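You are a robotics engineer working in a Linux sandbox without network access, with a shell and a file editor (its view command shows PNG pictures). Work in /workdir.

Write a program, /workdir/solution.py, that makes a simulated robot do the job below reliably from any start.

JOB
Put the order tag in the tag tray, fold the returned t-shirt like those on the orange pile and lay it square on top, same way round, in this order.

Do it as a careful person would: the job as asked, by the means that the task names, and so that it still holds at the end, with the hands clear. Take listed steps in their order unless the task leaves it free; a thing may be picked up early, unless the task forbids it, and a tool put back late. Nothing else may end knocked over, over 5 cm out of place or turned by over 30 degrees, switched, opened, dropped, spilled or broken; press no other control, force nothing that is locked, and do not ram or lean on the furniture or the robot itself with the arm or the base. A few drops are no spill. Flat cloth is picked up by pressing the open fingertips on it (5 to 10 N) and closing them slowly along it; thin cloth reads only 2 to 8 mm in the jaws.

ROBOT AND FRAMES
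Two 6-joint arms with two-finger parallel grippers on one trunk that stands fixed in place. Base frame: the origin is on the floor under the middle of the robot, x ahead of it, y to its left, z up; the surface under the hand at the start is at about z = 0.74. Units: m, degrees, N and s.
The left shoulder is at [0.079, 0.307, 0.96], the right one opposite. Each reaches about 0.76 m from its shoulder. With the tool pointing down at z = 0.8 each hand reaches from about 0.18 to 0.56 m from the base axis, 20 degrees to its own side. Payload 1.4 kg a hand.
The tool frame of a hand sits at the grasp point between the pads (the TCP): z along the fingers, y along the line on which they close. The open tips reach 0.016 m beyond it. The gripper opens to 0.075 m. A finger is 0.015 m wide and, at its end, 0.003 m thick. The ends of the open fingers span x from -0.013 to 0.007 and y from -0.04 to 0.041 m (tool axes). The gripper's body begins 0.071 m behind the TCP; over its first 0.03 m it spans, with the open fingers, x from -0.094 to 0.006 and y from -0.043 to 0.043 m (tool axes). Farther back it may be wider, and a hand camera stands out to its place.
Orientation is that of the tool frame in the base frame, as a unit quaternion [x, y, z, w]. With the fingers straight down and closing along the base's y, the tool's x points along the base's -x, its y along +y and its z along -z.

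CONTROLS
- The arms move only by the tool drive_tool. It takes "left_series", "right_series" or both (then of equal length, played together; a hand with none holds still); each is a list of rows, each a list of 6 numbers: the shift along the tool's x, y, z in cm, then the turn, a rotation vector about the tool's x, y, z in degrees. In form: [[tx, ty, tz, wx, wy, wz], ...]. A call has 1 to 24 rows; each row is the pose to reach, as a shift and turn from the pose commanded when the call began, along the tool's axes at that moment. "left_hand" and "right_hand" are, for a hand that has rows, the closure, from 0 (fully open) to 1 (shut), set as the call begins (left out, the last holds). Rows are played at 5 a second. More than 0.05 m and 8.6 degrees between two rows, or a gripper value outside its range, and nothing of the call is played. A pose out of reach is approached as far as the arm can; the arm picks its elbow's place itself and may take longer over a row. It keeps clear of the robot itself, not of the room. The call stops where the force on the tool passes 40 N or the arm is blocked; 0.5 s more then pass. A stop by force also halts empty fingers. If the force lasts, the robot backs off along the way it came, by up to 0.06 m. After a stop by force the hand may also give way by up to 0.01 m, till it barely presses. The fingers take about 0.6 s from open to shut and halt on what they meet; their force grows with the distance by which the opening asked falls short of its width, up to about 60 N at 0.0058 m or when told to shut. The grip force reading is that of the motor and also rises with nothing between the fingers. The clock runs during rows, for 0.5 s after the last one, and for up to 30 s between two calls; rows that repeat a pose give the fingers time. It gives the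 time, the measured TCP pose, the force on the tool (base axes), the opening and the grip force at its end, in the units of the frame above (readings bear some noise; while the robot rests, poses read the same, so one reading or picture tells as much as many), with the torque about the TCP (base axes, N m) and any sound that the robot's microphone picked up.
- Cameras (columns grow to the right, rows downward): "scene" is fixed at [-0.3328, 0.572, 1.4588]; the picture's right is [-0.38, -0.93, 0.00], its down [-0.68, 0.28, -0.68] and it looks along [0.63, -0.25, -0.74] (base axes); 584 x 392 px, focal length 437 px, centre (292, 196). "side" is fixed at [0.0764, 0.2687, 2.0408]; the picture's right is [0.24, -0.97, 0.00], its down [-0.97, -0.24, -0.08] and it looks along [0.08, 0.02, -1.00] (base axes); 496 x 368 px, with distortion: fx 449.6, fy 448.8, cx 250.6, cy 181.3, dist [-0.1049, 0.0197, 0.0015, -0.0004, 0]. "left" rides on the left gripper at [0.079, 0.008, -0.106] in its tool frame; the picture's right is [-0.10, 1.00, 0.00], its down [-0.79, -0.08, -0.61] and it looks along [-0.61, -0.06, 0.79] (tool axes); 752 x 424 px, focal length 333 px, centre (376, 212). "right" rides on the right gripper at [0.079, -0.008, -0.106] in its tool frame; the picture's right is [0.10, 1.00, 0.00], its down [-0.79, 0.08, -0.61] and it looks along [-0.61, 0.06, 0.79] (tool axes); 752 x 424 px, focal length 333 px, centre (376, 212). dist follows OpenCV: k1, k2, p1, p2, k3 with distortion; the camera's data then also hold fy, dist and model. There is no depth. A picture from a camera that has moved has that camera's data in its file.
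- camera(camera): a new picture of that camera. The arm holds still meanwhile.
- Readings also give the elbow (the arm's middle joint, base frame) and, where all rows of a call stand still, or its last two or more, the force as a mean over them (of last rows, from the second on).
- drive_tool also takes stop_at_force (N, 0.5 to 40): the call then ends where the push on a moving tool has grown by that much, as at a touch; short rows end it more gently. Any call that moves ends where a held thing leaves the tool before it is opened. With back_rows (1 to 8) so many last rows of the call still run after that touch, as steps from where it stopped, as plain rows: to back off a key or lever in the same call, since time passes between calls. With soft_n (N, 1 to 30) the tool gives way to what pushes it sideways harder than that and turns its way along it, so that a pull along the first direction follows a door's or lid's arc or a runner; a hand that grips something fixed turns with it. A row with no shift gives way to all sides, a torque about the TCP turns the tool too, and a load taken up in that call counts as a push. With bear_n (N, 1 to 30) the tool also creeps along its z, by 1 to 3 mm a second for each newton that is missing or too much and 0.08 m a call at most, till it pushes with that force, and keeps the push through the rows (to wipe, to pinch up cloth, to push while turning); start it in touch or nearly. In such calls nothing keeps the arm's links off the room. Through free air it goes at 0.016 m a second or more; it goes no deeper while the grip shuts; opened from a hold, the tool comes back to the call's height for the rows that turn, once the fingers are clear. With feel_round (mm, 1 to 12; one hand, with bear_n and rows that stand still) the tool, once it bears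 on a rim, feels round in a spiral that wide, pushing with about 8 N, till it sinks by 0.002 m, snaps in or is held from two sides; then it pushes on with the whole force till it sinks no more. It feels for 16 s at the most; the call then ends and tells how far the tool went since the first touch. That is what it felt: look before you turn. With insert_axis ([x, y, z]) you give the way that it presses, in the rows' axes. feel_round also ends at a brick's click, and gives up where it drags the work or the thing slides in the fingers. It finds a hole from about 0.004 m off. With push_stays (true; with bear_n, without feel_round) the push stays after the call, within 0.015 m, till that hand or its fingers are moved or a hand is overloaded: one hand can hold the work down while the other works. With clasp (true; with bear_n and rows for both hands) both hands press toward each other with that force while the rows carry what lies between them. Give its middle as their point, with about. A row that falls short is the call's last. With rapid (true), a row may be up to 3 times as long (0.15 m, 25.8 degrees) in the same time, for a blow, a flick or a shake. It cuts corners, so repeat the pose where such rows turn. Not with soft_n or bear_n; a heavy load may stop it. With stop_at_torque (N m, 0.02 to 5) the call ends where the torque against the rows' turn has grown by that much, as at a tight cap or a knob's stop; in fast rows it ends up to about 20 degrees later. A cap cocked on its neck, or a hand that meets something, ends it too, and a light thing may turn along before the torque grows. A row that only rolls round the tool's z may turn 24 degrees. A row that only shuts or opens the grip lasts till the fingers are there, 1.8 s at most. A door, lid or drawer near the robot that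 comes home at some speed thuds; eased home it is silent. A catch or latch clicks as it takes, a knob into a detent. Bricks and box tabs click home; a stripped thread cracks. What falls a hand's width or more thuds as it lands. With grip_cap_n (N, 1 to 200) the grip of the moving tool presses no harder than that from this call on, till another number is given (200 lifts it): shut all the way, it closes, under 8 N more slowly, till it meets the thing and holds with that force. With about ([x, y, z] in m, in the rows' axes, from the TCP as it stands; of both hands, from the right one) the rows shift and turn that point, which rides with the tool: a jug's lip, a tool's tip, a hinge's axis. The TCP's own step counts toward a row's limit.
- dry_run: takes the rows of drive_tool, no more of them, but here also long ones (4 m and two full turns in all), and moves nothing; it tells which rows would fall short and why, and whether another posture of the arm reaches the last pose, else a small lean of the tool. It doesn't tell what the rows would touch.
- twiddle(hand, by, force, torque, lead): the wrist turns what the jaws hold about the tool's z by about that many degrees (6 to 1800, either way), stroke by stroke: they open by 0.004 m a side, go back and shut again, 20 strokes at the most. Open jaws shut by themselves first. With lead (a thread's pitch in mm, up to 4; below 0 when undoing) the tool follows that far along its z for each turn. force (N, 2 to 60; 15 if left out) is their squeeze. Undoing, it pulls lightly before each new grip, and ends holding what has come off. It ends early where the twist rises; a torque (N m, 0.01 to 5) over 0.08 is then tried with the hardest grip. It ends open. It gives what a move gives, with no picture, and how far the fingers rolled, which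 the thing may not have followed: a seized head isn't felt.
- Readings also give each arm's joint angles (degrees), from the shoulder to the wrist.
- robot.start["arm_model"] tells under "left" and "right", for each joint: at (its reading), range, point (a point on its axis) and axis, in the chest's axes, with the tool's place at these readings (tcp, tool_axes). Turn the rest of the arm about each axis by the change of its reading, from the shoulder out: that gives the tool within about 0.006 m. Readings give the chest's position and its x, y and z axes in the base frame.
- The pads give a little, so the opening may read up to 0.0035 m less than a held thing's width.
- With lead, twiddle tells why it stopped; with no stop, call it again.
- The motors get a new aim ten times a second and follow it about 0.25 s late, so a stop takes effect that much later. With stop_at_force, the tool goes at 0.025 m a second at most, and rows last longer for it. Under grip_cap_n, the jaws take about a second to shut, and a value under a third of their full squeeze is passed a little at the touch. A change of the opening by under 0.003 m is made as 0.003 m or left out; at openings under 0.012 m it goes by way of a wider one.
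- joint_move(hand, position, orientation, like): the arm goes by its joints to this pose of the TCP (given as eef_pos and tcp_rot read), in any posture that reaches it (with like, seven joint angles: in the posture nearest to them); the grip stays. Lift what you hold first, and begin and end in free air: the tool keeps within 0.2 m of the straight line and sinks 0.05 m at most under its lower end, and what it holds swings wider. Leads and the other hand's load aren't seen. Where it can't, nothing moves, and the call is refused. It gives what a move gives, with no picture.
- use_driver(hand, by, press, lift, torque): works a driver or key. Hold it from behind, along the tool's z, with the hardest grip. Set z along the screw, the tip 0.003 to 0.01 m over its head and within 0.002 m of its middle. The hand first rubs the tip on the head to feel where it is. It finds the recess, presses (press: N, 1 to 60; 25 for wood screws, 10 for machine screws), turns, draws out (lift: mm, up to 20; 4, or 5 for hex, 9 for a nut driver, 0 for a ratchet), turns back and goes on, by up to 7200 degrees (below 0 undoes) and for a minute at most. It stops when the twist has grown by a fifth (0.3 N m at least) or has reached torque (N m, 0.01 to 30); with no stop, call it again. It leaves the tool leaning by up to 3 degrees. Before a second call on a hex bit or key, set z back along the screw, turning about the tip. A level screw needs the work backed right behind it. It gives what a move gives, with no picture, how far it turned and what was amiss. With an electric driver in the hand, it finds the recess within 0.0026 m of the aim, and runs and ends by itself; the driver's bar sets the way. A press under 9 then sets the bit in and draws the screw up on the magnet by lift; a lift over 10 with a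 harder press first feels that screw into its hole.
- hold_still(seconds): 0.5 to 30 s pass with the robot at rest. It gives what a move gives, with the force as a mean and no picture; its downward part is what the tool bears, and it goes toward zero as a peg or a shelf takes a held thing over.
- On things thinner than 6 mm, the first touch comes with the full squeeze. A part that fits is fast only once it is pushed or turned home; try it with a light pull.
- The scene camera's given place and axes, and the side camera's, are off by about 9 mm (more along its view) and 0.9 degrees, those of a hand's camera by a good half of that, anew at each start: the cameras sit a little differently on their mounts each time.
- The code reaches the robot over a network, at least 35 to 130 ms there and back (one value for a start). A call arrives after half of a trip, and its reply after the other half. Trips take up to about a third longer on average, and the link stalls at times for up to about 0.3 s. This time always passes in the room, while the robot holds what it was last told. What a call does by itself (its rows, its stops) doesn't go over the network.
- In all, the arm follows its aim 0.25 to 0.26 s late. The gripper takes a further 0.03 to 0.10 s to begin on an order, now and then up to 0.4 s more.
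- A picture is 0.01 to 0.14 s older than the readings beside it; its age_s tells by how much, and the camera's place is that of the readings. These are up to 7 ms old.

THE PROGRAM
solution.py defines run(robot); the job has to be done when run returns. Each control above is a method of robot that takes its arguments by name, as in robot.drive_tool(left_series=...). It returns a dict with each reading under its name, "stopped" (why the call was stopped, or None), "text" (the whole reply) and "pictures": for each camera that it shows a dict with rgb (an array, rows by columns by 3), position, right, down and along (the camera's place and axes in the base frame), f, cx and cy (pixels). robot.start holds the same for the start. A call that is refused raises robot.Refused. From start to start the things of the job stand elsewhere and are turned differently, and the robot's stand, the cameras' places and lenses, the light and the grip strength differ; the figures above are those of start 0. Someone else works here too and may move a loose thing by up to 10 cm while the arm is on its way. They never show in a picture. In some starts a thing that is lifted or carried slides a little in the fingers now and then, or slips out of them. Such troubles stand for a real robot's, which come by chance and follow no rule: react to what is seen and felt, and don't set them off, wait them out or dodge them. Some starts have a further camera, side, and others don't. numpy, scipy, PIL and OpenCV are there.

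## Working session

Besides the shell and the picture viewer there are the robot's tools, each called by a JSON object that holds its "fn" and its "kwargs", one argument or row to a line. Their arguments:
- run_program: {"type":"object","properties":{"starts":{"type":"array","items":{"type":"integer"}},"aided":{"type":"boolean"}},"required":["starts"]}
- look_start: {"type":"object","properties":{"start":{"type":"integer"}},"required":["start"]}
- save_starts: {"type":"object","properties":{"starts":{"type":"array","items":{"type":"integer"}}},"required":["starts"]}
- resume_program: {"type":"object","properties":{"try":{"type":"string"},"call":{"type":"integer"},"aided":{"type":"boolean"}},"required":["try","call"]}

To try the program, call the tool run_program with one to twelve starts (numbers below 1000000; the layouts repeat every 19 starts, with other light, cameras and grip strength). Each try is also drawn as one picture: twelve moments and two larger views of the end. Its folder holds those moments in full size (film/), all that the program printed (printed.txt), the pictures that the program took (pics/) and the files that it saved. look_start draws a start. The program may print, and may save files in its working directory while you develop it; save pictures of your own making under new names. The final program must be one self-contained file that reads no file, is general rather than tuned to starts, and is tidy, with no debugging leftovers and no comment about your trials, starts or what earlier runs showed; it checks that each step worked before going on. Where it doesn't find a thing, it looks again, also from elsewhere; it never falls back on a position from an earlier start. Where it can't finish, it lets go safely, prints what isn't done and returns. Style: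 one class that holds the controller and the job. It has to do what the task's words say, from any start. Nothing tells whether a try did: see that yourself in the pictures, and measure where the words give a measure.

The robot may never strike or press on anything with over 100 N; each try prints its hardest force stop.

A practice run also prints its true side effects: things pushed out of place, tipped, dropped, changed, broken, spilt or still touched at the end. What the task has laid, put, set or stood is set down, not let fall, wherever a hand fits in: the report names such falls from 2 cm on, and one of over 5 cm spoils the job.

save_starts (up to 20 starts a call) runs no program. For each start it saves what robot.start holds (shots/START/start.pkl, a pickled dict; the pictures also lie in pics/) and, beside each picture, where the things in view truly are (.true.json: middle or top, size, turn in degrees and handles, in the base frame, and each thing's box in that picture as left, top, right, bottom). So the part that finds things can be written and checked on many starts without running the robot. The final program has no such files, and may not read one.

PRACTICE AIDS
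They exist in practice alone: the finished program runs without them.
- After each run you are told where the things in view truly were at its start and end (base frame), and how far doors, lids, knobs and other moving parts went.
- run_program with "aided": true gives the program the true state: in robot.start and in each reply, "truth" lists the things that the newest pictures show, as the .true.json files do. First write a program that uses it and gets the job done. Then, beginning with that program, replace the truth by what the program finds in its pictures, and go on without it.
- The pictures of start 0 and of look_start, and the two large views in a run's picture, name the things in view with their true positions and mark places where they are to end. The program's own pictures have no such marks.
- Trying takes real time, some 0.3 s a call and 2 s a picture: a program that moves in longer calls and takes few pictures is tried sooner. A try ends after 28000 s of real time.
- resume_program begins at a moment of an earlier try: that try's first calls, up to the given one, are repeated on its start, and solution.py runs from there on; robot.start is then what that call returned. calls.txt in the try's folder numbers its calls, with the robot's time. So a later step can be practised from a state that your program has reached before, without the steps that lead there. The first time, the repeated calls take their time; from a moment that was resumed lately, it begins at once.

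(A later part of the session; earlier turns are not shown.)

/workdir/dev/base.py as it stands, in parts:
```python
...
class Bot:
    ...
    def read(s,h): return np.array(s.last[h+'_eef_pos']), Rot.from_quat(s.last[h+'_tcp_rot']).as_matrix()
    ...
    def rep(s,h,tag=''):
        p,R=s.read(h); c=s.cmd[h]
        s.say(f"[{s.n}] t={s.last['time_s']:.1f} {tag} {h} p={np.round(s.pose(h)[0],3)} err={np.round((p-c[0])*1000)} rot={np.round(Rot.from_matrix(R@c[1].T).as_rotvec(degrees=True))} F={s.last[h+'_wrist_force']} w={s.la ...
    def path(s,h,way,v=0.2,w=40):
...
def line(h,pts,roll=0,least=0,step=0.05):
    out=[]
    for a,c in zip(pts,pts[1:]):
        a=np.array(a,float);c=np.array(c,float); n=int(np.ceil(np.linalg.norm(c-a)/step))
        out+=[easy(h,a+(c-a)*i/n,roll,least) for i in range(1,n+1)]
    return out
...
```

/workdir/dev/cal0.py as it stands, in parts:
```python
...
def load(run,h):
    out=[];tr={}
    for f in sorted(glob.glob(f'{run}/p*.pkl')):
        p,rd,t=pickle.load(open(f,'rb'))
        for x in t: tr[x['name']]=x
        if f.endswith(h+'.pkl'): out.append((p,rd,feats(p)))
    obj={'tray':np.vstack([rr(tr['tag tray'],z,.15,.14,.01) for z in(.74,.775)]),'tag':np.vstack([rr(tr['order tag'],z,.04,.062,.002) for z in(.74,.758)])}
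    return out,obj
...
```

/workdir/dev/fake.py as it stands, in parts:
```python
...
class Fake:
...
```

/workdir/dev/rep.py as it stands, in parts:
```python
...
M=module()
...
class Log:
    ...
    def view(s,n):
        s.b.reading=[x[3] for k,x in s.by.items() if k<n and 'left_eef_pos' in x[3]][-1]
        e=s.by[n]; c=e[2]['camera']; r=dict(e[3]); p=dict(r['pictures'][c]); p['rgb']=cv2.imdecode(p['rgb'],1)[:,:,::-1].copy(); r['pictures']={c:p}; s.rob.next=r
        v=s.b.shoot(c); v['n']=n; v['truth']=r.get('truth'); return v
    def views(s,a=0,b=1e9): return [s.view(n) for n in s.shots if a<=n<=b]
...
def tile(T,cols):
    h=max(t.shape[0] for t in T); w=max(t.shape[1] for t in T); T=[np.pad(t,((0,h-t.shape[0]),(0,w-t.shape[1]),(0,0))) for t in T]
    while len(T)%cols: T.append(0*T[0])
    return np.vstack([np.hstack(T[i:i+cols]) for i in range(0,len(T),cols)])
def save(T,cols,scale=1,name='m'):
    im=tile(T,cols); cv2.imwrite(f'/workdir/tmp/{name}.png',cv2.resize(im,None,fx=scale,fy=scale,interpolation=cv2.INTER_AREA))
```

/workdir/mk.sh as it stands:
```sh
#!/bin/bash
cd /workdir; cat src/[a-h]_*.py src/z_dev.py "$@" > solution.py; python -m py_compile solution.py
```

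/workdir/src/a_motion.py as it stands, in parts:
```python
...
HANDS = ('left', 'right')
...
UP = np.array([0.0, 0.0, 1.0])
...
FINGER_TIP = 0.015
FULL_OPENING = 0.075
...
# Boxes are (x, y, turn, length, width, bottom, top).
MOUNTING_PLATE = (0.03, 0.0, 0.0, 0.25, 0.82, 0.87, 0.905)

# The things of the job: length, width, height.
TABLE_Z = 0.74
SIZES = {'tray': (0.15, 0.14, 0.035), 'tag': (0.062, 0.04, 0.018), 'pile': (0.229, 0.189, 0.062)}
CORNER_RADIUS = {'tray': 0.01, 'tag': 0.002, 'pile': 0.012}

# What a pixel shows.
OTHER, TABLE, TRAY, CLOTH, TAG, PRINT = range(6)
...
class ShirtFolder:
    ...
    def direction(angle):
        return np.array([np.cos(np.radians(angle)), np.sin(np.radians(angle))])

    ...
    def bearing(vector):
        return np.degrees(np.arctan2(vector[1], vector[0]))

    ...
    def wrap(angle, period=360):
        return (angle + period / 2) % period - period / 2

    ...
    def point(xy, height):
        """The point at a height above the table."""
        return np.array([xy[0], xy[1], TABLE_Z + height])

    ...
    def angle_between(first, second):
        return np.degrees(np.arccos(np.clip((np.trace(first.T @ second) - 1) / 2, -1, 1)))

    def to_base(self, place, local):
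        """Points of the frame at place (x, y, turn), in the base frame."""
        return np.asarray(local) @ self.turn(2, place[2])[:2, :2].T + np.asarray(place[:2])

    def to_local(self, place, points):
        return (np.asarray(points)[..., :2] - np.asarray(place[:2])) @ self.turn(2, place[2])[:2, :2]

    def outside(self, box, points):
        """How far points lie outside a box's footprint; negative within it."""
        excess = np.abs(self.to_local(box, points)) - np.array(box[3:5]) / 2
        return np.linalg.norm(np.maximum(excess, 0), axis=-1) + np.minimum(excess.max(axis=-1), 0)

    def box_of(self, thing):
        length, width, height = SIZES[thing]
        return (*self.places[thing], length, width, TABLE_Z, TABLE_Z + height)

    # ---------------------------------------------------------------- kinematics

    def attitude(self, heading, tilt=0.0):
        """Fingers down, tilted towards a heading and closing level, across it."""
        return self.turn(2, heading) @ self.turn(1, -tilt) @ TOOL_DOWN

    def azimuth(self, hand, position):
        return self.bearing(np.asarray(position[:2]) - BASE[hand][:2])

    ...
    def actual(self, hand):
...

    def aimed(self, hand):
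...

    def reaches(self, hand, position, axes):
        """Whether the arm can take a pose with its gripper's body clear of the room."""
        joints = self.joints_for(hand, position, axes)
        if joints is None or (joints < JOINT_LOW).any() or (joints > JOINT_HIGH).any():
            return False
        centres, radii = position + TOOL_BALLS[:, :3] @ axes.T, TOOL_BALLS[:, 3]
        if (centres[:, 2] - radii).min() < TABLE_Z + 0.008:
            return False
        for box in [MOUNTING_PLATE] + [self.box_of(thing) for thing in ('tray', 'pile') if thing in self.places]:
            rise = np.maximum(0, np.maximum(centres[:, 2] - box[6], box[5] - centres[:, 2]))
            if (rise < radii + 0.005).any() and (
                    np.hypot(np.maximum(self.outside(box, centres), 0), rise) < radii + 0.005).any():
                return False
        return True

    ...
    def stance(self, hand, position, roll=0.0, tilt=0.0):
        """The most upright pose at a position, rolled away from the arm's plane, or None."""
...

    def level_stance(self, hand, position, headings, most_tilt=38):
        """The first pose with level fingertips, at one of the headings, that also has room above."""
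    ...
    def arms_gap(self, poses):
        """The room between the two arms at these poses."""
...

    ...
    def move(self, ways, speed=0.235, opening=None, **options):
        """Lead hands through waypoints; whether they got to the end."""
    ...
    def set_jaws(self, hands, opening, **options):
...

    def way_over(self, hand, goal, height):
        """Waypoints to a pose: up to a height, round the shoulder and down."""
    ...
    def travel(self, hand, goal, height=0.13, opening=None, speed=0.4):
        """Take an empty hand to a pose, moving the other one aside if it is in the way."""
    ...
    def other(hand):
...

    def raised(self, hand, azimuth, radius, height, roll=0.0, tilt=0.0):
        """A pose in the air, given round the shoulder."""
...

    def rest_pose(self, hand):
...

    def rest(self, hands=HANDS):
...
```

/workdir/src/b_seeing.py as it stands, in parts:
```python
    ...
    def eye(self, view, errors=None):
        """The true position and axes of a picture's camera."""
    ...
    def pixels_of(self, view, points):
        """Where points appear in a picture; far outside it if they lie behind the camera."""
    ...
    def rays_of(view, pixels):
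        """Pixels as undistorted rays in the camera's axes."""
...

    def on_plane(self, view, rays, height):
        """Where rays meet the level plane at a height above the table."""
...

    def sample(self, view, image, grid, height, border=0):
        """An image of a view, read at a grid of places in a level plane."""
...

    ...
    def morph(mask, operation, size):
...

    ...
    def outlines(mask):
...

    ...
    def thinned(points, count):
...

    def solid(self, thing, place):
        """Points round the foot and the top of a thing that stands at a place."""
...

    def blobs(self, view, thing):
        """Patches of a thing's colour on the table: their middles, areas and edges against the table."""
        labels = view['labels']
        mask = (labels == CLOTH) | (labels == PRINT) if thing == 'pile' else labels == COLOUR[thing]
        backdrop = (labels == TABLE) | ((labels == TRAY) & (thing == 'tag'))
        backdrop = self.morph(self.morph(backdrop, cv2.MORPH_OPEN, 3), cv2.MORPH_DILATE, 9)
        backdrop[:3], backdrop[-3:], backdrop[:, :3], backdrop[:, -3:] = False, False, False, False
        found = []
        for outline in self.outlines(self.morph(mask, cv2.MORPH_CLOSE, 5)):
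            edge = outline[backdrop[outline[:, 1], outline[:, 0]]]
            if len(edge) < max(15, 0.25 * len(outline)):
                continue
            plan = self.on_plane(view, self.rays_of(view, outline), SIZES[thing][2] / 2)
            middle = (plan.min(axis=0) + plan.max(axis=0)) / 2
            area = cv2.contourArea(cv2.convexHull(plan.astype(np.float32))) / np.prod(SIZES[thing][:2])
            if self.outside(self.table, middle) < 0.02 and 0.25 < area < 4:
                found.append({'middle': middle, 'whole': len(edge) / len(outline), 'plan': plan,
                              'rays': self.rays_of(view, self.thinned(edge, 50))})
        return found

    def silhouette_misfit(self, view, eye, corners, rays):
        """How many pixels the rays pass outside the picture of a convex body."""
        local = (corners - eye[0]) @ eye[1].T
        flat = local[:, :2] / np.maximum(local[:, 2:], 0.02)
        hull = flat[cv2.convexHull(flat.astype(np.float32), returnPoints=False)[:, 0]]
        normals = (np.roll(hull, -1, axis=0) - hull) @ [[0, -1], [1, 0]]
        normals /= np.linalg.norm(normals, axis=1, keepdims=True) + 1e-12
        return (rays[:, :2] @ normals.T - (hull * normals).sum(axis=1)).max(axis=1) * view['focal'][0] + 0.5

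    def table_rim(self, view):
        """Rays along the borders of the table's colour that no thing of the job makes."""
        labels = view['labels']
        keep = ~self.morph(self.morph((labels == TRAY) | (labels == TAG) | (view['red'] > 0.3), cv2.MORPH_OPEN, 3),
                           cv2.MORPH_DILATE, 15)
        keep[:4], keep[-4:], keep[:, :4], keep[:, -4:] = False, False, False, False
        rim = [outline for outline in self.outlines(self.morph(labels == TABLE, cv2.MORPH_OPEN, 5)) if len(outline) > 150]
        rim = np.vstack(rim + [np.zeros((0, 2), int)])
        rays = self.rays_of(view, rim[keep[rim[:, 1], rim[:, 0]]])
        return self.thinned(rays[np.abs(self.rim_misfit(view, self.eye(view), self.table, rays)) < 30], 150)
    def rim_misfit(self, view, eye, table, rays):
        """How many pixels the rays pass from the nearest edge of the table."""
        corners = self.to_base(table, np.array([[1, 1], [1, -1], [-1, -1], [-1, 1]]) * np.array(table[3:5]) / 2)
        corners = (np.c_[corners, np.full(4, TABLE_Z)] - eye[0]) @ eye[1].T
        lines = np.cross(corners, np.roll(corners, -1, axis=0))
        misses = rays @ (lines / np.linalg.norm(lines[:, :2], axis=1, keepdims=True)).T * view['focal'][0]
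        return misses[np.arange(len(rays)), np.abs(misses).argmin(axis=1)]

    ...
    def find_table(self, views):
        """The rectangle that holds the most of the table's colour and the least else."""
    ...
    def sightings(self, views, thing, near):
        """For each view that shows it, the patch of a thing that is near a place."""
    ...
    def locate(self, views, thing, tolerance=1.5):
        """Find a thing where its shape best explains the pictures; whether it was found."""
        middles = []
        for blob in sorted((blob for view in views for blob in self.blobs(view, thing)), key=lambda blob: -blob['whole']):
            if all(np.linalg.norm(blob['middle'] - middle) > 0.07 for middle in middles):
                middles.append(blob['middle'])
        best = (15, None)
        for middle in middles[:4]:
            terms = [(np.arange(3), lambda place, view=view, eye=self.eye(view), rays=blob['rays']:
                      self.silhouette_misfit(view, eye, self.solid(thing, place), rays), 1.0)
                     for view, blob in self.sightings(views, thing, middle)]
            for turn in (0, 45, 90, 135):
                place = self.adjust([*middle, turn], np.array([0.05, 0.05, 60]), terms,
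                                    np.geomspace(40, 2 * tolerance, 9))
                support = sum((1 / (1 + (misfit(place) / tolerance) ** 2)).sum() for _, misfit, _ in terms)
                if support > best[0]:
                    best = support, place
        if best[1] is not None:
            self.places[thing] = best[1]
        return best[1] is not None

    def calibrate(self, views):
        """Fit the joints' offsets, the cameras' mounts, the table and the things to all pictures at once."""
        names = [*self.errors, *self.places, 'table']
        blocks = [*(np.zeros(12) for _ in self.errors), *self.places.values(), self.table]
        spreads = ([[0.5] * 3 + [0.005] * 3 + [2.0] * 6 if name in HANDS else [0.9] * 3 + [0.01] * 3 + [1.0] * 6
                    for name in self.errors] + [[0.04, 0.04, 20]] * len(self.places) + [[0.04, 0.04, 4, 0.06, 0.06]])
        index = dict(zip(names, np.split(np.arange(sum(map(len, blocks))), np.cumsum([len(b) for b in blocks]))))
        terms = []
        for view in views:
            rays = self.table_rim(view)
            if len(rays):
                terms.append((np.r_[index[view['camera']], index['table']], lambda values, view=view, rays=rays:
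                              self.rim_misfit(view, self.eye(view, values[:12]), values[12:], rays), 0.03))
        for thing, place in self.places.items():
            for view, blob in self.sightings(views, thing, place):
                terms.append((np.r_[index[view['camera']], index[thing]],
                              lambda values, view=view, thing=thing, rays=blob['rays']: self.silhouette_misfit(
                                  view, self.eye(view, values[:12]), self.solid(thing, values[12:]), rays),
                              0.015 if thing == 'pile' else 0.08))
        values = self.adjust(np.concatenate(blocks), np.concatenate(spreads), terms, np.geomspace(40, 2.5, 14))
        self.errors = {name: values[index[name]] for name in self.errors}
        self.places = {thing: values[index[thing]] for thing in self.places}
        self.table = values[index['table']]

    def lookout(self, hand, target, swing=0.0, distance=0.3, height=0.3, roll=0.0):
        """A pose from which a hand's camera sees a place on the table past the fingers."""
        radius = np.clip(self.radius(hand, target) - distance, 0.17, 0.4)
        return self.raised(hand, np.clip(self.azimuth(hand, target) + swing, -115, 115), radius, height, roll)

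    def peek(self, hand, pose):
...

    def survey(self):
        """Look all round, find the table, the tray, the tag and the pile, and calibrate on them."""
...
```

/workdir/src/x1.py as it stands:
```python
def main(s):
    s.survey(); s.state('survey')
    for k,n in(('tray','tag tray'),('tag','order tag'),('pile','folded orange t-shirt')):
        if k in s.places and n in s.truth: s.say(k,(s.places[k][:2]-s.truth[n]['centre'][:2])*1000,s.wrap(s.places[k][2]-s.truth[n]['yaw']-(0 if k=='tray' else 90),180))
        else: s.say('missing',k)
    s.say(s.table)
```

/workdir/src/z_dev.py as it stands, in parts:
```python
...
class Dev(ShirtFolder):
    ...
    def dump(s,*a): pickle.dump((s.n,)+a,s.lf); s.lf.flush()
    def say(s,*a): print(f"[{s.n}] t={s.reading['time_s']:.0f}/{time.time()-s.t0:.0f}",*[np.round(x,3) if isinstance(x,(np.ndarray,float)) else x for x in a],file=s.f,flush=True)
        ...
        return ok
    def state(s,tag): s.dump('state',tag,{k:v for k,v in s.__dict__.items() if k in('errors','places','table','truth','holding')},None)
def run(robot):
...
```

View /workdir/tmp/m.png

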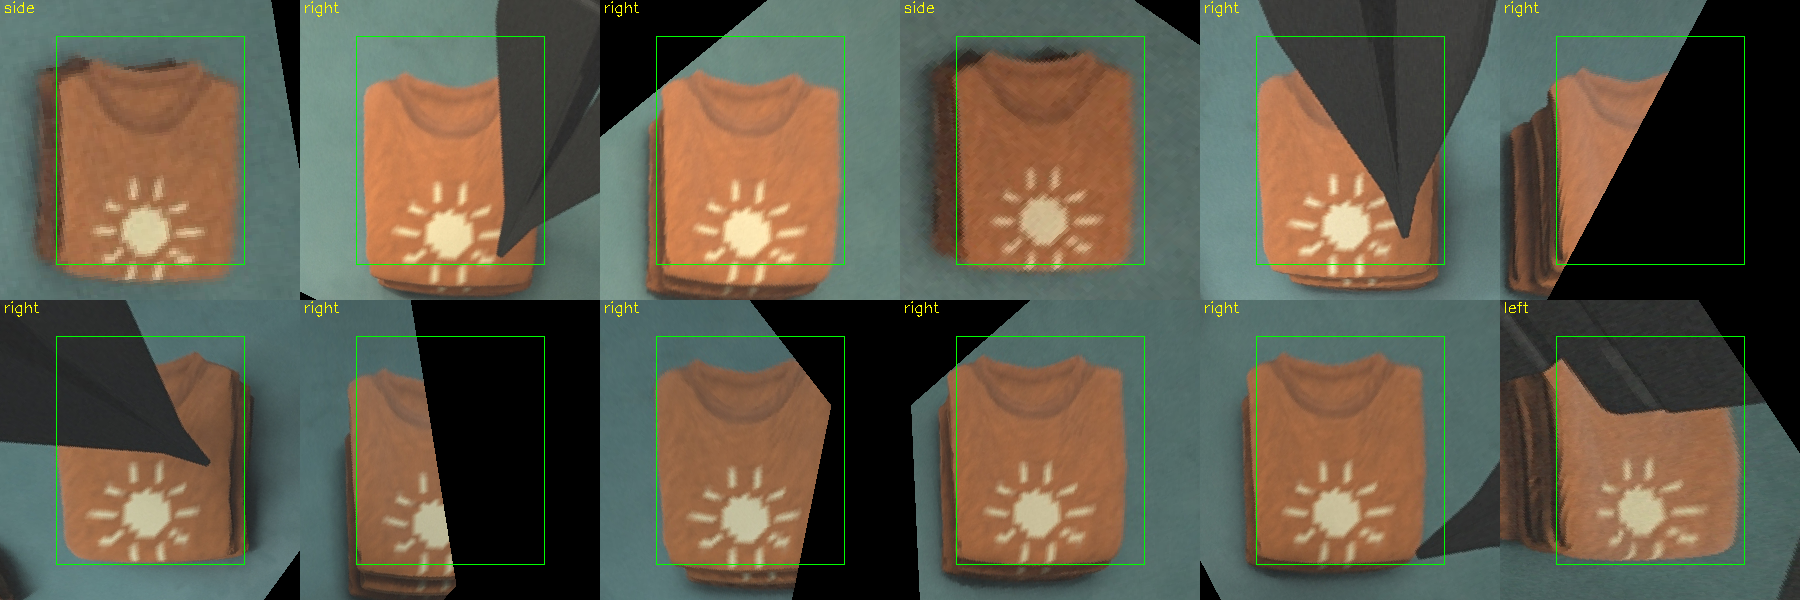

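```bash
cd /workdir; grep -n -A12 "def pinch" runs/005_start16/solution.py | head -30; head -14 runs/005_start16/trace.txt | cut -c1-170; grep -E "press|shut" runs/009_start16/trace.txt | cut -c1-170 | head -8
```

```text
102:    def pinch(s,h,xy,R,grip=0.4,z=0.74,force=6,over=0.06):
103-        tip=np.array([*xy,z])-0.014*R[:,2]
104-        s.go(h,(tip+[0,0,over],R),grip=grip)
105-        s.go(h,(tip-0.01*R[:,2],R),v=0.12)
106-        s.still(h,6,bear_n=force); s.rep(h,'bear')
107-        s.still(h,1,grip=1,bear_n=force,grip_cap_n=60); s.rep(h,'shut')
108-        p,R=s.read(h); s.cmd[h]=(p+0.004*R[:,2],s.cmd[h][1])
109-    def pic(s,c,tag=''):
110-        r=s.call('camera',camera=c); p=dict(r['pictures'][c]); s.truth=r.get('truth')
111-        if c in BASE:
112-            p0,R0=s.read(c); p1,R1=s.pose(c); m=np.array(s.mount[c]); dR=R1@Rot.from_rotvec(m[:3],degrees=True).as_matrix()@R0.T
113-            p['position']=p1+R1@(R0.T@(p['position']-p0)+m[3:]/1000)
114-            for k in('right','down','along'): p[k]=dR@p[k]
[1] shirt {'own_corners': [[0.399, -0.071, 1.26], [0.452, -0.059, 1.099], [0.487, -0.129, 1.039], [0.401, -0.12, 1.266]], 'neck': [0.408, -0.055, 1.164], 'top_z': 1.437, 
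[6] t=22.3  left p=[ 0.482 -0.135  1.064] err=[-3. -3.  2.] rot=[-0. -1. -0.] F=[0.3, -0.2, 1.3] w=0.0206 g=52.1
[8] t=25.2 resync left p=[0.42  0.066 1.373] err=[ -1. -14. -47.] rot=[ 7.  7. -4.] F=[0.5, -6.8, -12.7] w=0.0196 g=47.0
[8] t=25.2 resync right p=[ 0.42  -0.146  1.248] err=[-3. 23. 48.] rot=[ 7. -8.  7.] F=[-3.1, 8.5, 8.6] w=0.0024 g=55.2
[9] t=26.9 resync right p=[ 0.42  -0.172  1.207] err=[  3. -25. -41.] rot=[-6.  8. -7.] F=[0.7, -0.3, 1.0] w=0.075 g=0.1
[10] t=29.1 resync right p=[ 0.303 -0.319  1.055] err=[3. 2. 6.] rot=[-1.  0. -2.] F=[-0.3, 1.3, -0.9] w=0.075 g=0.0
[11] shirt {'own_corners': [[0.357, 0.09, 1.239], [0.416, 0.093, 1.428], [0.382, 0.129, 1.326], [0.343, 0.073, 1.295]], 'neck': [0.34, 0.14, 1.491], 'top_z': 1.508, 'lies
[13] shirt {'own_corners': [[0.358, 0.077, 1.237], [0.414, 0.094, 1.428], [0.382, 0.126, 1.326], [0.324, 0.076, 1.294]], 'neck': [0.337, 0.142, 1.491], 'top_z': 1.508, 'l
[13] t=31.1  left p=[0.415 0.08  1.418] err=[-4. 13. 45.] rot=[-7. -7.  3.] F=[0.0, 0.4, -2.8] w=0.0194 g=45.9
[4] t=114.6 shut right p=[ 0.489 -0.017  0.758] err=[  6.   1. -25.] rot=[-1.  0. -0.] F=[-0.4, 0.4, 6.7] w=0.0048 g=55.0
[14] t=132.4 shut left p=[ 0.546 -0.117  0.757] err=[  9.  -5. -10.] rot=[0. 0. 1.] F=[-5.0, 5.0, 6.6] w=0.0024 g=54.8
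[21] t=143.8 shut right p=[ 0.545 -0.022  0.756] err=[  9.   6. -24.] rot=[-0. -0. -0.] F=[-2.5, -2.2, 5.7] w=0.0032 g=54.8
```

```bash
cd /workdir; python - <<'E'
import re
def sub(f,a,b,n=1):
    s=open(f).read(); assert a in s,(f,a); open(f,'w').write(s.replace(a,b) if n==0 else s.replace(a,b,n))
A='src/a_motion.py'; B='src/b_seeing.py'
sub(A,"0.87, 0.905)\n","0.87, 0.905)\nMAST = (-0.05, 0.0, 0.0, 0.22, 0.14, 0.0, 2.0)\n")
sub(A,"[MOUNTING_PLATE] + [self.box_of(thing) for thing in ('tray', 'pile') if thing in self.places]","[MOUNTING_PLATE, MAST] + self.obstacles()")
sub(A,"        return (*self.places[thing], length, width, TABLE_Z, TABLE_Z + height)\n","""        return (*self.places[thing], length, width, TABLE_Z, TABLE_Z + height)

    def obstacles(self):
        return [self.box_of(thing) for thing in ('tray', 'pile') if thing in self.places]
""")
sub(A,"'pile': (0.229, 0.189, 0.062)}","'pile': (0.212, 0.182, 0.058)}")
sub(A,"'pile': 0.012}\n","'pile': 0.02}\nPILE_SUN = (-0.052, 0.0)  # the print on the top shirt; the collar is towards x\n")
sub(B,"""                found.append({'middle': middle, 'whole': len(edge) / len(outline), 'plan': plan,
                              'rays': self.rays_of(view, self.thinned(edge, 50))})
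        return found

    def silhouette_misfit(self, view, eye, corners, rays):
        \"\"\"How many pixels the rays pass outside the picture of a convex body.\"\"\"
        local = (corners - eye[0]) @ eye[1].T
        flat = local[:, :2] / np.maximum(local[:, 2:], 0.02)
""","""                found.append({'middle': middle, 'whole': len(edge) / len(outline), 'plan': plan,
                              'rays': self.rays_of(view, self.thinned(edge, 50)),
                              'sun': self.sun_in(view, outline, SIZES[thing][2]) if thing == 'pile' else None})
        return found

    def sun_in(self, view, outline, height):
        \"\"\"The ray to the print's disc, if it shows whole within an outline.\"\"\"
        for patch in self.outlines(self.morph(view['labels'] == PRINT, cv2.MORPH_OPEN, 3)):
            if len(patch) < 12 or cv2.pointPolygonTest(outline, patch.mean(axis=0), False) < 0:
                continue
            rays = self.rays_of(view, patch)
            plan = self.on_plane(view, rays, height).astype(np.float32)
            area, radius = cv2.contourArea(plan), cv2.minEnclosingCircle(plan * 1000)[1] / 1000
            if 0.02 < radius < 0.034 and area > 0.66 * np.pi * radius ** 2:
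                return rays.mean(axis=0)
        return None

    def shape_misfit(self, view, eye, thing, place, blob):
        \"\"\"How many pixels a patch's edge, and the print in it, lie from where a thing at a place has them.\"\"\"
        local = (self.solid(thing, place) - eye[0]) @ eye[1].T
        flat = local[:, :2] / np.maximum(local[:, 2:], 0.02)
""")
sub(B,"""        return (rays[:, :2] @ normals.T - (hull * normals).sum(axis=1)).max(axis=1) * view['focal'][0] + 0.5
""","""        misses = (blob['rays'][:, :2] @ normals.T - (hull * normals).sum(axis=1)).max(axis=1) * view['focal'][0] + 0.5
        if blob['sun'] is None:
            return misses
        sun = eye[1] @ (self.point(self.to_base(place, PILE_SUN), SIZES[thing][2]) - eye[0])
        return np.r_[misses, np.tile((blob['sun'][:2] - sun[:2] / max(sun[2], 0.02)) * view['focal'], 20)]
""")
sub(B,"""eye=self.eye(view), rays=blob['rays']:
                      self.silhouette_misfit(view, eye, self.solid(thing, place), rays), 1.0)""","""eye=self.eye(view), blob=blob:
                      self.shape_misfit(view, eye, thing, place, blob), 1.0)""")
sub(B,"for turn in (0, 45, 90, 135):","for turn in range(0, 360 if thing == 'pile' else 180, 45):")
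sub(B,"""thing=thing, rays=blob['rays']: self.silhouette_misfit(
                                  view, self.eye(view, values[:12]), self.solid(thing, values[12:]), rays),
                              0.015 if""","""thing=thing, blob=blob: self.shape_misfit(
                                  view, self.eye(view, values[:12]), thing, values[12:], blob),
                              0.03 if""")
sub(B,"""keepdims=True)).T * view['focal'][0]
        return misses[""","""keepdims=True)).T * view['focal'][0] + 0.5
        return misses[""")
sub(B,"""        return self.raised(hand, np.clip(self.azimuth(hand, target) + swing, -115, 115), radius, height, roll)""",
"""        limits = (-62, 115) if hand == 'left' else (-115, 62)
        return self.raised(hand, np.clip(self.azimuth(hand, target) + swing, *limits), radius, height, roll)""")
E
cat > tmp/r2.py <<'E'
import sys; sys.path.insert(0,'dev')
from rep import *
import time
for s in sys.argv[1:]:
    L=Log(f'runs/012_start{s}'); b=L.b; V=L.views(); t=time.time()
    b.find_table(V[:10])
    for tol in(8,2):
        for k in M.SIZES: b.locate(V,k,tol)
        b.calibrate(V)
    o=[]
    for k,n in(('tray','tag tray'),('tag','order tag'),('pile','folded orange t-shirt')):
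        T=L.truth[n]; d=(b.places[k][:2]-T['centre'][:2])*1000
        if k=='pile': d=b.to_local((0,0,T['yaw']+90),d)
        o.append(f"{k} {np.round(d)} {b.wrap(b.places[k][2]-T['yaw']-(0 if k=='tray' else 90),360 if k=='pile' else 180):.1f}")
    print(s,*o,b.table[2:],sum(x[1]['sun'] is not None for x in b.sightings(V,'pile',b.places['pile'])),f'{time.time()-t:.0f}s',flush=True)
E
./mk.sh src/x1.py; export OMP_NUM_THREADS=1 OPENBLAS_NUM_THREADS=1; python tmp/r2.py 1 2 3 5 6 0 & python tmp/r2.py 8 10 11 14 16 7; wait
```

```text
8 tray [-4. 11.] 1.2 tag [-4.  7.] 0.0 pile [-11.   7.] 0.1 [1.004 0.684 1.305] 7 9s
1 tray [13. 15.] 1.6 tag [ 4. 12.] 2.0 pile [10. -1.] -1.3 [-43.277   0.707   1.32 ] 2 10s
2 tray [ 6. -6.] -2.0 tag [4. 0.] 0.4 pile [-24. -10.] -2.8 [-1.497  0.687  1.305] 5 9s
10 tray [ 14. -10.] -1.7 tag [ 8. -7.] -1.7 pile [-25. -11.] -5.0 [-1.864  0.688  1.305] 6 10s
3 tray [-1. -8.] -0.4 tag [ -6. -10.] -0.4 pile [-18. -19.] -1.0 [-0.983  0.696  1.312] 7 8s
11 tray [  3. -12.] -1.0 tag [ -4. -10.] -2.0 pile [ -8. -44.] 88.6 [-1.622  0.695  1.308] 3 11s
5 tray [-10.   3.] -0.2 tag [-10.   4.] 0.6 pile [-20.   3.] -1.6 [0.037 0.682 1.299] 7 9s
14 tray [-12.  10.] 1.2 tag [-12.   7.] 1.3 pile [-5.  4.] -0.8 [0.636 0.681 1.299] 3 9s
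6 tray [12.  5.] -0.8 tag [5. 3.] -1.4 pile [-3. -3.] -0.4 [-44.824   0.704   1.331] 3 8s
16 tray [ 4. -9.] -1.4 tag [ 1. -4.] -0.3 pile [-29.  -5.] -5.4 [-1.575  0.689  1.308] 7 9s
0 tray [-2.  5.] -0.5 tag [-3.  4.] -1.0 pile [-13.  -2.] -1.5 [-45.58    1.312   0.696] 5 7s
7 tray [-8.  6.] -0.7 tag [-11.   5.] -1.7 pile [-15.   5.] -4.5 [-45.728   1.307   0.697] 4 7s
```

```bash
cd /workdir; cat > src/c_tag.py <<'E'

    def nearer_hand(self, place):
        return min(HANDS, key=lambda hand: self.radius(hand, place[:2]))

    def look_for(self, thing):
        """Find a thing afresh: where it was last seen, else all round."""
        if thing in self.places:
            place = self.places[thing]
            hand = self.nearer_hand(place)
            views = [self.peek(hand, self.lookout(hand, place, swing, 0.14, 0.26, -2 * swing)) for swing in (-10, 10)]
            if self.locate(views, thing):
                return
        views = []
        for hand, side in zip(HANDS, (1, -1)):
            views += [self.peek(hand, self.raised(hand, side * azimuth, radius, 0.3))
                      for azimuth, radius in ((-50, 0.2), (-20, 0.33), (10, 0.2), (40, 0.33), (80, 0.2))]
            self.rest([hand])
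        if not self.locate(views + [self.shoot(camera) for camera in self.fixed_cameras], thing):
            raise RuntimeError(f'the {thing} is not to be seen')

    # ------------------------------------------------------------------- the tag

    def grip_width(self, hand):
        return self.reading[hand + '_grip_width']

    def correct(self, hand, pose):
        """A pose shifted to make up for how far the hand now trails its command."""
        miss = self.aimed(hand)[0] - self.actual(hand)[0]
        return pose[0] + np.clip(miss, -0.008, 0.008), pose[1]

    def tag_grasp(self, hands):
        """The hand and pose that take the tag most squarely, across its width if possible."""
        tag, options = self.places['tag'], []
        for hand, quarter in itertools.product(hands, range(4)):
            heading = tag[2] + 90 * quarter
            pose = self.level_stance(hand, self.point(tag, 0.02), [heading])
            if pose is None:
                continue
            fingers = tag[:2] + np.outer([-0.042, 0.042], self.direction(heading + 90))
            cramped = max(0, 0.012 - min(self.outside(box, fingers).min() for box in self.obstacles()))
            cost = (self.angle_between(pose[1], self.attitude(heading)) + 40 * (quarter % 2) + 5000 * cramped
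                    + 0.1 * abs(self.wrap(heading - self.azimuth(hand, tag)))
                    + 500 * max(0, self.radius(hand, self.places['tray'][:2]) - 0.55))
            options.append((cost, hand, pose))
        if not options:
            raise RuntimeError('the tag is out of reach')
        return min(options, key=lambda option: option[0])[1:]

    def pick_tag(self):
        """The hand that now holds the tag, or None."""
        hand = self.tag_grasp(HANDS)[0]
        for _ in range(4):
            before = self.places['tag']
            position, axes = self.tag_grasp([hand])[1]
            self.travel(hand, self.lean(hand, position + 0.06 * UP, axes), 0.1, FULL_OPENING, 0.235)
            if not self.locate([self.shoot(hand)], 'tag'):
                return None
            after = self.places['tag']
            if np.linalg.norm(after[:2] - before[:2]) < 0.012 and abs(self.wrap(after[2] - before[2], 180)) < 8:
                break
        position = self.point(self.places['tag'], 0.02)
        self.move({hand: [(position + 0.035 * UP, axes)]}, 0.1)
        if self.move({hand: [self.correct(hand, (position, axes))]}, 0.08):
            self.set_jaws([hand], 0.0, grip_cap_n=25)
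        self.holding[hand] = 0.03 < self.grip_width(hand) < 0.068
        if self.holding[hand]:
            return hand
        self.set_jaws([hand], FULL_OPENING)
        return None

    def tray_stance(self, hand, grasp):
        """A pose that sets the tag down in the tray, leaning as nearly as possible as in the grasp."""
        tray, options = self.places['tray'], []
        inward = -self.direction(self.azimuth(hand, tray))
        for shift, turn in itertools.product((0.0, 0.018), range(-90, 91, 15)):
            axes = self.turn(2, self.azimuth(hand, tray) + turn - self.bearing(grasp[:, 1]) + 90) @ grasp
            pose = self.lean(hand, self.point(tray[:2] + shift * inward, 0.026), axes)
            if pose is not None:
                lean = self.angle_between(axes, pose[1])
                options.append((lean + 100 * shift + 0.02 * abs(turn),
                                (pose[0] + 0.02 * np.sin(np.radians(lean)) * UP, pose[1])))
        if not options:
            raise RuntimeError('the tray is out of reach')
        return min(options, key=lambda option: option[0])[1]

    def carry_tag(self, hand):
        grasp, width = self.aimed(hand)[1], self.grip_width(hand)
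        for _ in range(4):
            before = self.places['tray']
            position, axes = self.tray_stance(hand, grasp)
            above = self.lean(hand, self.point(position, 0.075), axes)
            if not self.move({hand: self.way_over(hand, above, 0.075)}, 0.15) or self.grip_width(hand) < 0.02:
                break
            if not self.locate([self.shoot(camera) for camera in (hand, *self.fixed_cameras)], 'tray'):
                self.places['tray'] = before
            if np.linalg.norm(self.places['tray'][:2] - before[:2]) < 0.015:
                self.move({hand: [self.correct(hand, (position, axes))]}, 0.08)
                break
        self.holding[hand] = False
        self.set_jaws([hand], min(FULL_OPENING, width + 0.014))
        position, axes = self.aimed(hand)
        self.move({hand: [self.lean(hand, self.point(position, 0.1), axes)]}, 0.15)

    def put_tag_in_tray(self):
        for _ in range(6):
            self.look_for('tray')
            self.look_for('tag')
            if self.outside(self.box_of('tray'), self.places['tag']) < -0.02:
                return
            hand = self.pick_tag()
            if hand:
                self.carry_tag(hand)
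                self.places['tag'] = self.places['tray']
        raise RuntimeError('the tag is not in the tray')
E
cat > src/d_cloth.py <<'E'

    # -------------------------------------------------------- seeing the t-shirt

    def room(self, points):
        """How far points are from the table's edge, the tray and the pile."""
        return np.minimum.reduce([-self.outside(self.table, points)]
                                 + [self.outside(box, points) for box in self.obstacles()])

    def chart(self, views, height=0.005):
        """The t-shirt from above: cells that some picture shows as cloth and none as table."""
        grid = self.grid((-0.1, -0.9), (1.0, 0.8), CELL)
        seen = []
        for view in views:
            labels = view['labels'].copy()
            for thing in ('tray', 'pile'):
                corners = self.solid(thing, self.places[thing])
                corners[:, :2] += 0.12 * (corners[:, :2] - self.places[thing][:2])
                pixels = self.pixels_of(view, corners)
                if np.abs(pixels).max() < 5000:
                    hidden = cv2.fillConvexPoly(np.zeros_like(labels), cv2.convexHull(pixels.astype(np.int32)), 1)
                    labels[(hidden > 0) & (labels != TABLE)] = OTHER
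            seen.append(self.sample(view, labels, grid, height))
        seen = np.array(seen)
        cloth = ((seen == CLOTH) | (seen == PRINT)).any(axis=0) & ~(seen == TABLE).any(axis=0)
        cloth = self.morph(cloth & (self.outside(self.table, grid) < 0.002), cv2.MORPH_OPEN, 3)
        outlines = self.outlines(self.morph(cloth, cv2.MORPH_CLOSE, 5))
        if not outlines or max(map(cv2.contourArea, outlines)) * CELL ** 2 < 0.003:
            return None
        outline = max(outlines, key=cv2.contourArea)
        mask = cv2.fillPoly(np.zeros(cloth.shape, np.uint8), [outline], 1) > 0
        printed = self.morph(mask, cv2.MORPH_ERODE, 3) & ((seen == PRINT).sum(axis=0) > 0.5 * (seen == CLOTH).sum(axis=0))
        return {'grid': grid, 'mask': mask, 'points': grid[mask], 'print': grid[printed], 'views': views,
                'outline': grid[outline[:, 1], outline[:, 0]], 'middle': grid[mask].mean(axis=0),
                'area': mask.sum() * CELL ** 2}

    def watch(self, middle, hands=HANDS):
        """Look at the t-shirt, thought to lie round a place, from several sides."""
        for attempt in range(3):
            views = []
            for hand in hands:
                if self.radius(hand, middle) < 0.75 or attempt:
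                    for swing, distance in ((-12, 0.36), (12, 0.2)) if hand == 'left' else ((12, 0.36), (-12, 0.2)):
                        views.append(self.peek(hand, self.lookout(hand, middle, swing * (1 + 2 * attempt), distance)))
                self.rest([hand])
            shirt = self.chart(views + [self.shoot(camera) for camera in self.fixed_cameras])
            if shirt and (attempt or np.linalg.norm(shirt['middle'] - middle) < 0.2):
                return shirt
            middle = shirt['middle'] if shirt else middle
        raise RuntimeError('the t-shirt is not to be seen')

    def tips(self, shirt):
        """The corners of the outline, sharpest first: where each is, the way into the cloth and its sharpness."""
        outline, found = shirt['outline'], []
        near = np.linalg.norm(outline[:, None] - shirt['points'][::2], axis=2) < 0.04
        cover = near.sum(axis=1) * 2 * CELL ** 2 / (np.pi * 0.04 ** 2)
        for index in np.argsort(cover):
            if cover[index] < 0.4 and all(np.linalg.norm(outline[index] - tip['at']) > 0.06 for tip in found):
                inward = shirt['points'][::2][near[index]].mean(axis=0) - outline[index]
                found.append({'at': outline[index], 'inward': inward / np.linalg.norm(inward), 'cover': cover[index]})
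        return found

    # ------------------------------------------------------------ handling cloth

    def pinch_margin(self, hand, points):
        """Roughly how far within a hand's reach for a pinch the points lie."""
        radius = self.radius(hand, points)
        return np.minimum.reduce([PINCH_REACH - radius, radius - 0.18, self.outside(MOUNTING_PLATE, points) - 0.075,
                                  self.room(points) - 0.01])

    def pinch_stance(self, hand, spot, heading=None, height=0.0):
        """A pose with the fingertips on the cloth at a spot, as near to a heading (or its opposite) as can be."""
        azimuth = self.azimuth(hand, spot)
        wish = azimuth if heading is None else azimuth + self.wrap(heading - azimuth, 180)
        headings = sorted(azimuth + np.arange(-100, 101, 10), key=lambda option: abs(option - wish))
        for most_tilt in (24, 40):
            pose = self.level_stance(hand, self.point(spot, height + 0.013), [wish, *headings], most_tilt)
            if pose is not None:
                return self.point(spot, height) - FINGER_TIP * pose[1][:, 2], pose[1]
        return None

    def pinch(self, poses, opening=0.04):
        """Press the open fingertips on the cloth and close them; whether every hand got some."""
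        for hand, (position, axes) in poses.items():
            self.travel(hand, self.lean(hand, position + 0.05 * UP, axes), 0.1, opening)
        self.move({hand: [(position + 0.012 * UP, axes)] for hand, (position, axes) in poses.items()}, 0.12)
        self.move({hand: [self.correct(hand, (position + 0.002 * UP, axes))]
                   for hand, (position, axes) in poses.items()}, 0.1)
        self.holding.update(dict.fromkeys(poses, True))
        self.move({hand: [self.aimed(hand)] * 3 for hand in poses}, bear_n=6)
        self.set_jaws(poses, 0.0, bear_n=6, grip_cap_n=60)
        return all(self.has_cloth(hand) for hand in poses)

    def has_cloth(self, hand):
        return self.grip_width(hand) > 0.0008

    def let_go(self, hands, opening=0.04):
        """Open the fingers and draw them up out of the cloth."""
        self.set_jaws(hands, opening)
        self.holding.update(dict.fromkeys(hands, False))
        self.move({hand: [self.lean(hand, self.aimed(hand)[0] + 0.07 * UP, self.aimed(hand)[1])] for hand in hands})

    def pair(self, middle, facing, width, height):
        """Poses of both hands side by side, on a line across the direction that they face."""
        poses = {}
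        for hand, side in zip(HANDS, (0.5, -0.5)):
            spot = np.asarray(middle) + side * width * self.direction(facing + 90)
            roll = np.clip(0.7 * self.wrap(facing - self.azimuth(hand, spot)), -50, 50)
            poses[hand] = self.stance(hand, self.point(spot, height), roll)
        return poses

    def move_pair(self, steps, **options):
        poses = [self.pair(*step) for step in steps]
        return self.move({hand: [pose[hand] for pose in poses] for hand in HANDS}, **options)

    def hands_apart(self, pose_of):
        return np.linalg.norm(pose_of('left')[0] - pose_of('right')[0])

    def lift_and_stretch(self, centre):
        """Raise both pinches over the cloth and part them till it is taut; the taut width, or None if it slipped."""
        left, right = (self.aimed(hand)[0][:2] for hand in HANDS)
        middle, facing, width = (left + right) / 2, self.wrap(self.bearing(left - right) - 90), max(
            0.22, np.linalg.norm(left - right) - 0.02)
        high = np.array([0.46, np.clip(centre[1], -0.1, 0.1)])
        steps = [(middle, facing, width, 0.08), ((middle + centre) / 2, 0.8 * facing, width, 0.22),
                 ((centre + high) / 2, 0.45 * facing, width, 0.38), (high, 0.0, width, HANG_HEIGHT)]
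        steps = [step for step in steps if all(self.pair(*step).values())]
        if not self.move_pair(steps):
            return None
        while width < 0.58:
            width += 0.035
            if not self.move_pair([(high, 0.0, width, HANG_HEIGHT)]):
                return None
            if width - self.hands_apart(self.actual) > 0.015:
                break
        return self.hands_apart(self.actual) - 0.012, high

    def plan_lay(self, width, depth, spread):
        """Where the hands end, and which way they face, to lay cloth of this size in front of them."""
        ends = self.grid((0.1, -0.5), (0.6, 0.5), 0.015).reshape(-1, 2)
        best = (-np.inf, None)
        for facing in np.arange(-60.0, 61.0, 7.5):
            def at(ahead, across):
                return ends + self.to_base((0, 0, facing), (ahead, across))
            room = np.minimum.reduce([self.room(at(share * depth, side * (half + 0.02)))
                                      for share, half in zip(np.linspace(0, 1, 6), np.linspace(width, spread, 6) / 2)
                                      for side in (-1, 0, 1)])
            reach = np.minimum.reduce([margin for hand, side in zip(HANDS, (0.5, -0.5)) for margin in (
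                self.pinch_margin(hand, at(0, side * width)) + 0.02,
                HIGH_REACH - self.radius(hand, at(depth, side * width)))])
            far = np.minimum(*(self.pinch_margin(hand, at(depth - 0.03, side * 0.27))
                               for hand, side in zip(HANDS, (0.5, -0.5))))
            score = np.minimum(room, 0.03) + 3 * np.minimum(reach, 0.0) + 0.5 * np.minimum(far, 0.04) - 1e-4 * abs(facing)
            if score.max() > best[0]:
                best = score.max(), (ends[score.argmax()], facing)
        return best[1]

    def lay_out(self, width, high, depth, spread):
        """Shake the hanging cloth and lay it out by drawing it back over the table; the middle of where it lies."""
        end, facing = self.plan_lay(width, depth, spread)
        ahead = self.direction(facing)
        run = max([run for run in np.arange(0.1, depth + 0.11, 0.02)
                   if all(self.pair(end + (run + 0.01) * ahead, facing, width, depth + 0.02).values())], default=0.1)
        steps = [(high, 0.0, width, HANG_HEIGHT - dip) for dip in (0, 0.09, 0, 0.09, 0, 0)]
        if self.move_pair(steps, speed=0.6):
            steps = [(end + run * ahead, facing, width, max(depth + 0.06, HANG_HEIGHT - 0.05)),
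                     *((end + run * share * ahead, facing, width, 0.025 + depth * share ** 0.9)
                       for share in np.linspace(1, 0, 7))]
            self.move_pair([step for step in steps if all(self.pair(*step).values())])
        self.let_go(HANDS)
        return end + depth / 2 * ahead

    def spread(self, poses, shirt, depth, spread):
        if not self.pinch(poses):
            self.let_go(HANDS)
            return shirt['middle']
        taut = self.lift_and_stretch(shirt['middle'])
        if taut is None:
            self.let_go(HANDS)
            return shirt['middle']
        self.say('taut', taut[0])
        return self.lay_out(*taut, depth, spread)

    def pair_grasp(self, first, second):
        """Poses for the two hands to pinch two spots at once, or None."""
        options = []
        for spots in ((first, second), (second, first)):
            across = self.bearing(spots[0] - spots[1])
            if abs(self.wrap(across - 90)) > 115:
                continue
            for heading in (None, 0.0, across - 90, across):
                poses = {hand: self.pinch_stance(hand, spot, heading) for hand, spot in zip(HANDS, spots)}
                if all(poses.values()):
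                    gap = self.arms_gap(poses)
                    options.append((min(gap, 0.06) - 3e-4 * abs(self.wrap(across - 90)), gap, poses))
        options = [option for option in options if option[1] > 0.02]
        return max(options, key=lambda option: option[0])[2] if options else None

    def plan_line(self, hand):
        """Both ends of a line on which one hand can lay the hanging t-shirt for two hands to take its ends."""
        middles = self.grid((0.15, -0.5), (0.65, 0.5), 0.02).reshape(-1, 2)
        best = (-np.inf, None)
        for angle in np.arange(20.0, 161.0, 10.0):
            half = 0.23 * self.direction(angle)
            ends = {'left': middles + half, 'right': middles - half}
            room = np.minimum.reduce([self.room(middles + share * half) for share in np.linspace(-1, 1, 9)]) - 0.06
            reach = np.minimum.reduce([*(self.pinch_margin(name, ends[name]) - 0.03 for name in HANDS),
                                       HIGH_REACH - 0.02 - self.radius(hand, ends[self.other(hand)])])
            score = np.minimum(room, 0.03) + 2 * np.minimum(reach, 0.02) - 1e-4 * abs(angle - 90)
            if score.max() > best[0]:
                best = score.max(), (ends[self.other(hand)][score.argmax()], ends[hand][score.argmax()])
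        return best[1]

    def hang_and_lay(self, hand, pose, shirt):
        """Lift the t-shirt by one spot, so that it falls out of its folds, and lay it in a line."""
        start, end = self.plan_line(hand)
        if self.pinch({hand: pose}):
            spot = pose[0][:2]
            way = [(spot, 0.07), ((spot + shirt['middle']) / 2, 0.25), (shirt['middle'], 0.45), (start, 0.56),
                   *((end + share * (start - end), 0.025 + 0.47 * share ** 0.9) for share in np.linspace(1, 0, 7))]
            self.move({hand: [pose for pose in (self.stance(hand, self.point(*step)) for step in way) if pose]})
        self.let_go([hand])
        return (start + end) / 2
E
python - <<'E'
s=open('src/a_motion.py').read()
s=s.replace("# What a pixel shows.","""CELL = 0.0025
PINCH_REACH = 0.63
HIGH_REACH = 0.7
HANG_HEIGHT = 0.53

# What a pixel shows.""")
open('src/a_motion.py','w').write(s)
s=open('src/z_dev.py').read()
s=s.replace("    def state(s,tag)","""    def data(s,tag,d): s.dump('data',tag,d,None)
    def watch(s,*a,**k):
        sh=super().watch(*a,**k); s.record(sh); return sh
    def record(s,sh,**k):
        t=s.truth.get('returned t-shirt',{}); s.data('shirt',dict(outline=sh['outline'],print=sh['print'],truth=t,views=[v['n'] for v in sh['views']],**k)); s.say('shirt area',sh['area'],'open',t.get('lies_open'))
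    def shoot(s,c):
        v=super().shoot(c); v['n']=s.n; return v
    def pinch(s,poses,*a,**k):
        ok=super().pinch(poses,*a,**k); s.data('pinch',{h:p[0]+0.015*p[1][:,2] for h,p in poses.items()})
        for h,p in poses.items(): s.say('pinch',h,p[0][:2],'miss',np.round((s.actual(h)[0]-p[0])*1000),'tilt',round(np.degrees(np.arccos(-p[1][2,2]))),'w',s.grip_width(h),'F',s.reading[h+'_wrist_force'])
        return ok
    def state(s,tag)""")
open('src/z_dev.py','w').write(s)
E
cat > src/x2.py <<'E'
def named(s,sh):
    t=s.truth['returned t-shirt']; C=np.array(t['own_corners'])[:,:2]; T=s.tips(sh); out={}
    for k,c in enumerate(C):
        d=[np.linalg.norm(x['at']+0.02*x['inward']-c) for x in T]
        if d and min(d)<0.06: out[k]=T[int(np.argmin(d))]
    return out,T
def spot(t): return t['at']+0.022*t['inward']
def main(s):
    V=s.survey(); s.state('survey'); s.say('survey')
    s.put_tag_in_tray(); s.state('tag'); s.say('tag done')
    mid=s.chart(V)['middle']; last=None
    for it in range(5):
        sh=s.watch(mid); N,T=named(s,sh); s.say('tips',list(N),len(T))
        if s.truth['returned t-shirt']['lies_open']>0.85: break
        opts=[(k,N[k[0]],N[k[1]]) for k in((0,1),(2,3),(0,2),(1,3),(0,3),(1,2)) if k[0] in N and k[1] in N and k!=last]
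        opts+=sorted([(None,a,b) for a,b in itertools.combinations(T,2)],key=lambda o:-np.linalg.norm(o[1]['at']-o[2]['at']))[:4]
        for k,a,b in opts if it else []:
            P=np.linalg.norm(a['at']-b['at'])>0.15 and s.pair_grasp(spot(a),spot(b))
            if P:
                s.say('spread',k); last=k
                mid=s.spread(P,sh,*{(0,1):(0.44,0.42),(2,3):(0.38,0.32)}.get(k,(0.36,0.36))); break
            s.say('no grasp',k)
        else:
            for t in sorted(T,key=lambda t:-np.linalg.norm(t['at']-sh['middle'])):
                h=s.nearer_hand(t['at']); P=s.pinch_stance(h,spot(t))
                if P: break
            s.say('line',h); last=None; mid=s.hang_and_lay(h,P,sh)
    else: s.watch(mid)
E
./mk.sh src/x2.py; cat > tmp/r3.py <<'E'
import sys; sys.path.insert(0,'dev')
from rep import *
import time
os.chdir('tmp')
for n in sys.argv[1:]:
    L=Log(f'../runs/012_start{n}',-1); st=pickle.load(open(f'../shots/{n}/start.pkl','rb')); s=M.Dev(Fake(st))
    s.places,s.table=L.b.places,L.b.table; s.move({h:[s.rest_pose(h)] for h in M.HANDS})
    h,g=s.tag_grasp(M.HANDS); p=s.tray_stance(h,g[1])
    sh=L.b.chart(L.views()); T=s.tips(sh)
    print(n,h,np.degrees(np.arccos(-g[1][2,2])).round(),np.degrees(np.arccos(-p[1][2,2])).round(),'area',round(sh['area'],3),len(T),'lay',s.plan_lay(.26,.44,.42),s.plan_lay(.45,.36,.36),'line',s.plan_line('right'))
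    try:
        h=s.nearer_hand(T[0]['at']); s.grip_width=lambda h:0.003
        s.hang_and_lay(h,s.pinch_stance(h,T[0]['at']),sh); s.rest()
        a,b=s.plan_line(h); P=s.pair_grasp(a,b); s.spread(P,sh,.36,.36)
    except Exception as e: print('   ',repr(e))
E
python tmp/r3.py 2 3 5 8 10 11 14 16 0 7 1 6
```

```text
2 left 0.0 0.0 area 0.03 5 lay (array([ 0.22 , -0.035]), np.float64(0.0)) (array([ 0.28 , -0.095]), np.float64(7.5)) line (array([ 0.29, -0.19]), array([ 0.29, -0.65]))
3 left 12.0 12.0 area 0.029 6 lay (array([0.295, 0.115]), np.float64(-7.5)) (array([0.325, 0.115]), np.float64(-7.5)) line (array([ 0.37, -0.07]), array([ 0.37, -0.53]))
5 left 0.0 0.0 area 0.029 5 lay (array([ 0.25 , -0.065]), np.float64(0.0)) (array([ 0.25, -0.11]), np.float64(0.0)) line (array([ 0.31, -0.01]), array([ 0.31, -0.47]))
8 left 0.0 0.0 area 0.031 5 lay (array([0.265, 0.025]), np.float64(0.0)) (array([0.235, 0.025]), np.float64(0.0)) line (array([0.322, 0.176]), array([ 0.618, -0.176]))
10 left 0.0 0.0 area 0.031 5 lay (array([ 0.265, -0.005]), np.float64(0.0)) (array([0.28, 0.01]), np.float64(0.0)) line (array([ 0.33, -0.15]), array([ 0.33, -0.61]))
11 left 0.0 0.0 area 0.031 5 lay (array([0.25 , 0.025]), np.float64(0.0)) (array([0.295, 0.055]), np.float64(-7.5)) line (array([ 0.33, -0.07]), array([ 0.33, -0.53]))
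14 left 0.0 0.0 area 0.03 5 lay (array([ 0.25 , -0.065]), np.float64(0.0)) (array([ 0.265, -0.08 ]), np.float64(0.0)) line (array([0.33, 0.15]), array([ 0.33, -0.31]))
16 left 0.0 0.0 area 0.031 5 lay (array([ 0.28, -0.14]), np.float64(7.5)) (array([ 0.265, -0.095]), np.float64(0.0)) line (array([0.33, 0.11]), array([ 0.33, -0.35]))
0 left 6.0 6.0 area 0.023 4 lay (array([0.295, 0.415]), np.float64(-37.5)) (array([0.34 , 0.415]), np.float64(-37.5)) line (array([0.295, 0.279]), array([ 0.525, -0.119]))Traceback (most recent call last):
  File "/workdir/tmp/r3.py", line 8, in <module>
    h,g=s.tag_grasp(M.HANDS); p=s.tray_stance(h,g[1])
        ~~~~~~~~~~~^^^^^^^^^
  File "/workdir/solution.py", line 678, in tag_grasp
    raise RuntimeError('the tag is out of reach')
RuntimeError: the tag is out of reach
```

```bash
cd /workdir; python - <<'E'
import sys; sys.path.insert(0,'dev')
from rep import *
T=[]
for s,c in ((2,'side'),(5,'side'),(7,'side'),(14,'side'),(8,'side'),(16,'side')):
    L=Log(f'runs/012_start{s}',0); b=L.b; v=[v for v in L.views(0,3) if v['camera']==c][0]
    G=b.grid((-.2,-.5),(.25,.5),0.0016)[::-1,::-1]
    im=np.ascontiguousarray(np.clip(b.sample(v,v['rgb'],G,0.16)[:,:,::-1]*1.8,0,255).astype('u1'))
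    px=lambda x,y:(int((.5-y)/.0016),int((.25-x)/.0016))
    cv2.rectangle(im,px(.155,.41),px(-.095,-.41),(0,255,0)); cv2.putText(im,str(v['position']),(3,12),0,.5,(0,255,255)); T.append(im)
save(T,3)
E
```

```text
(no output)
```

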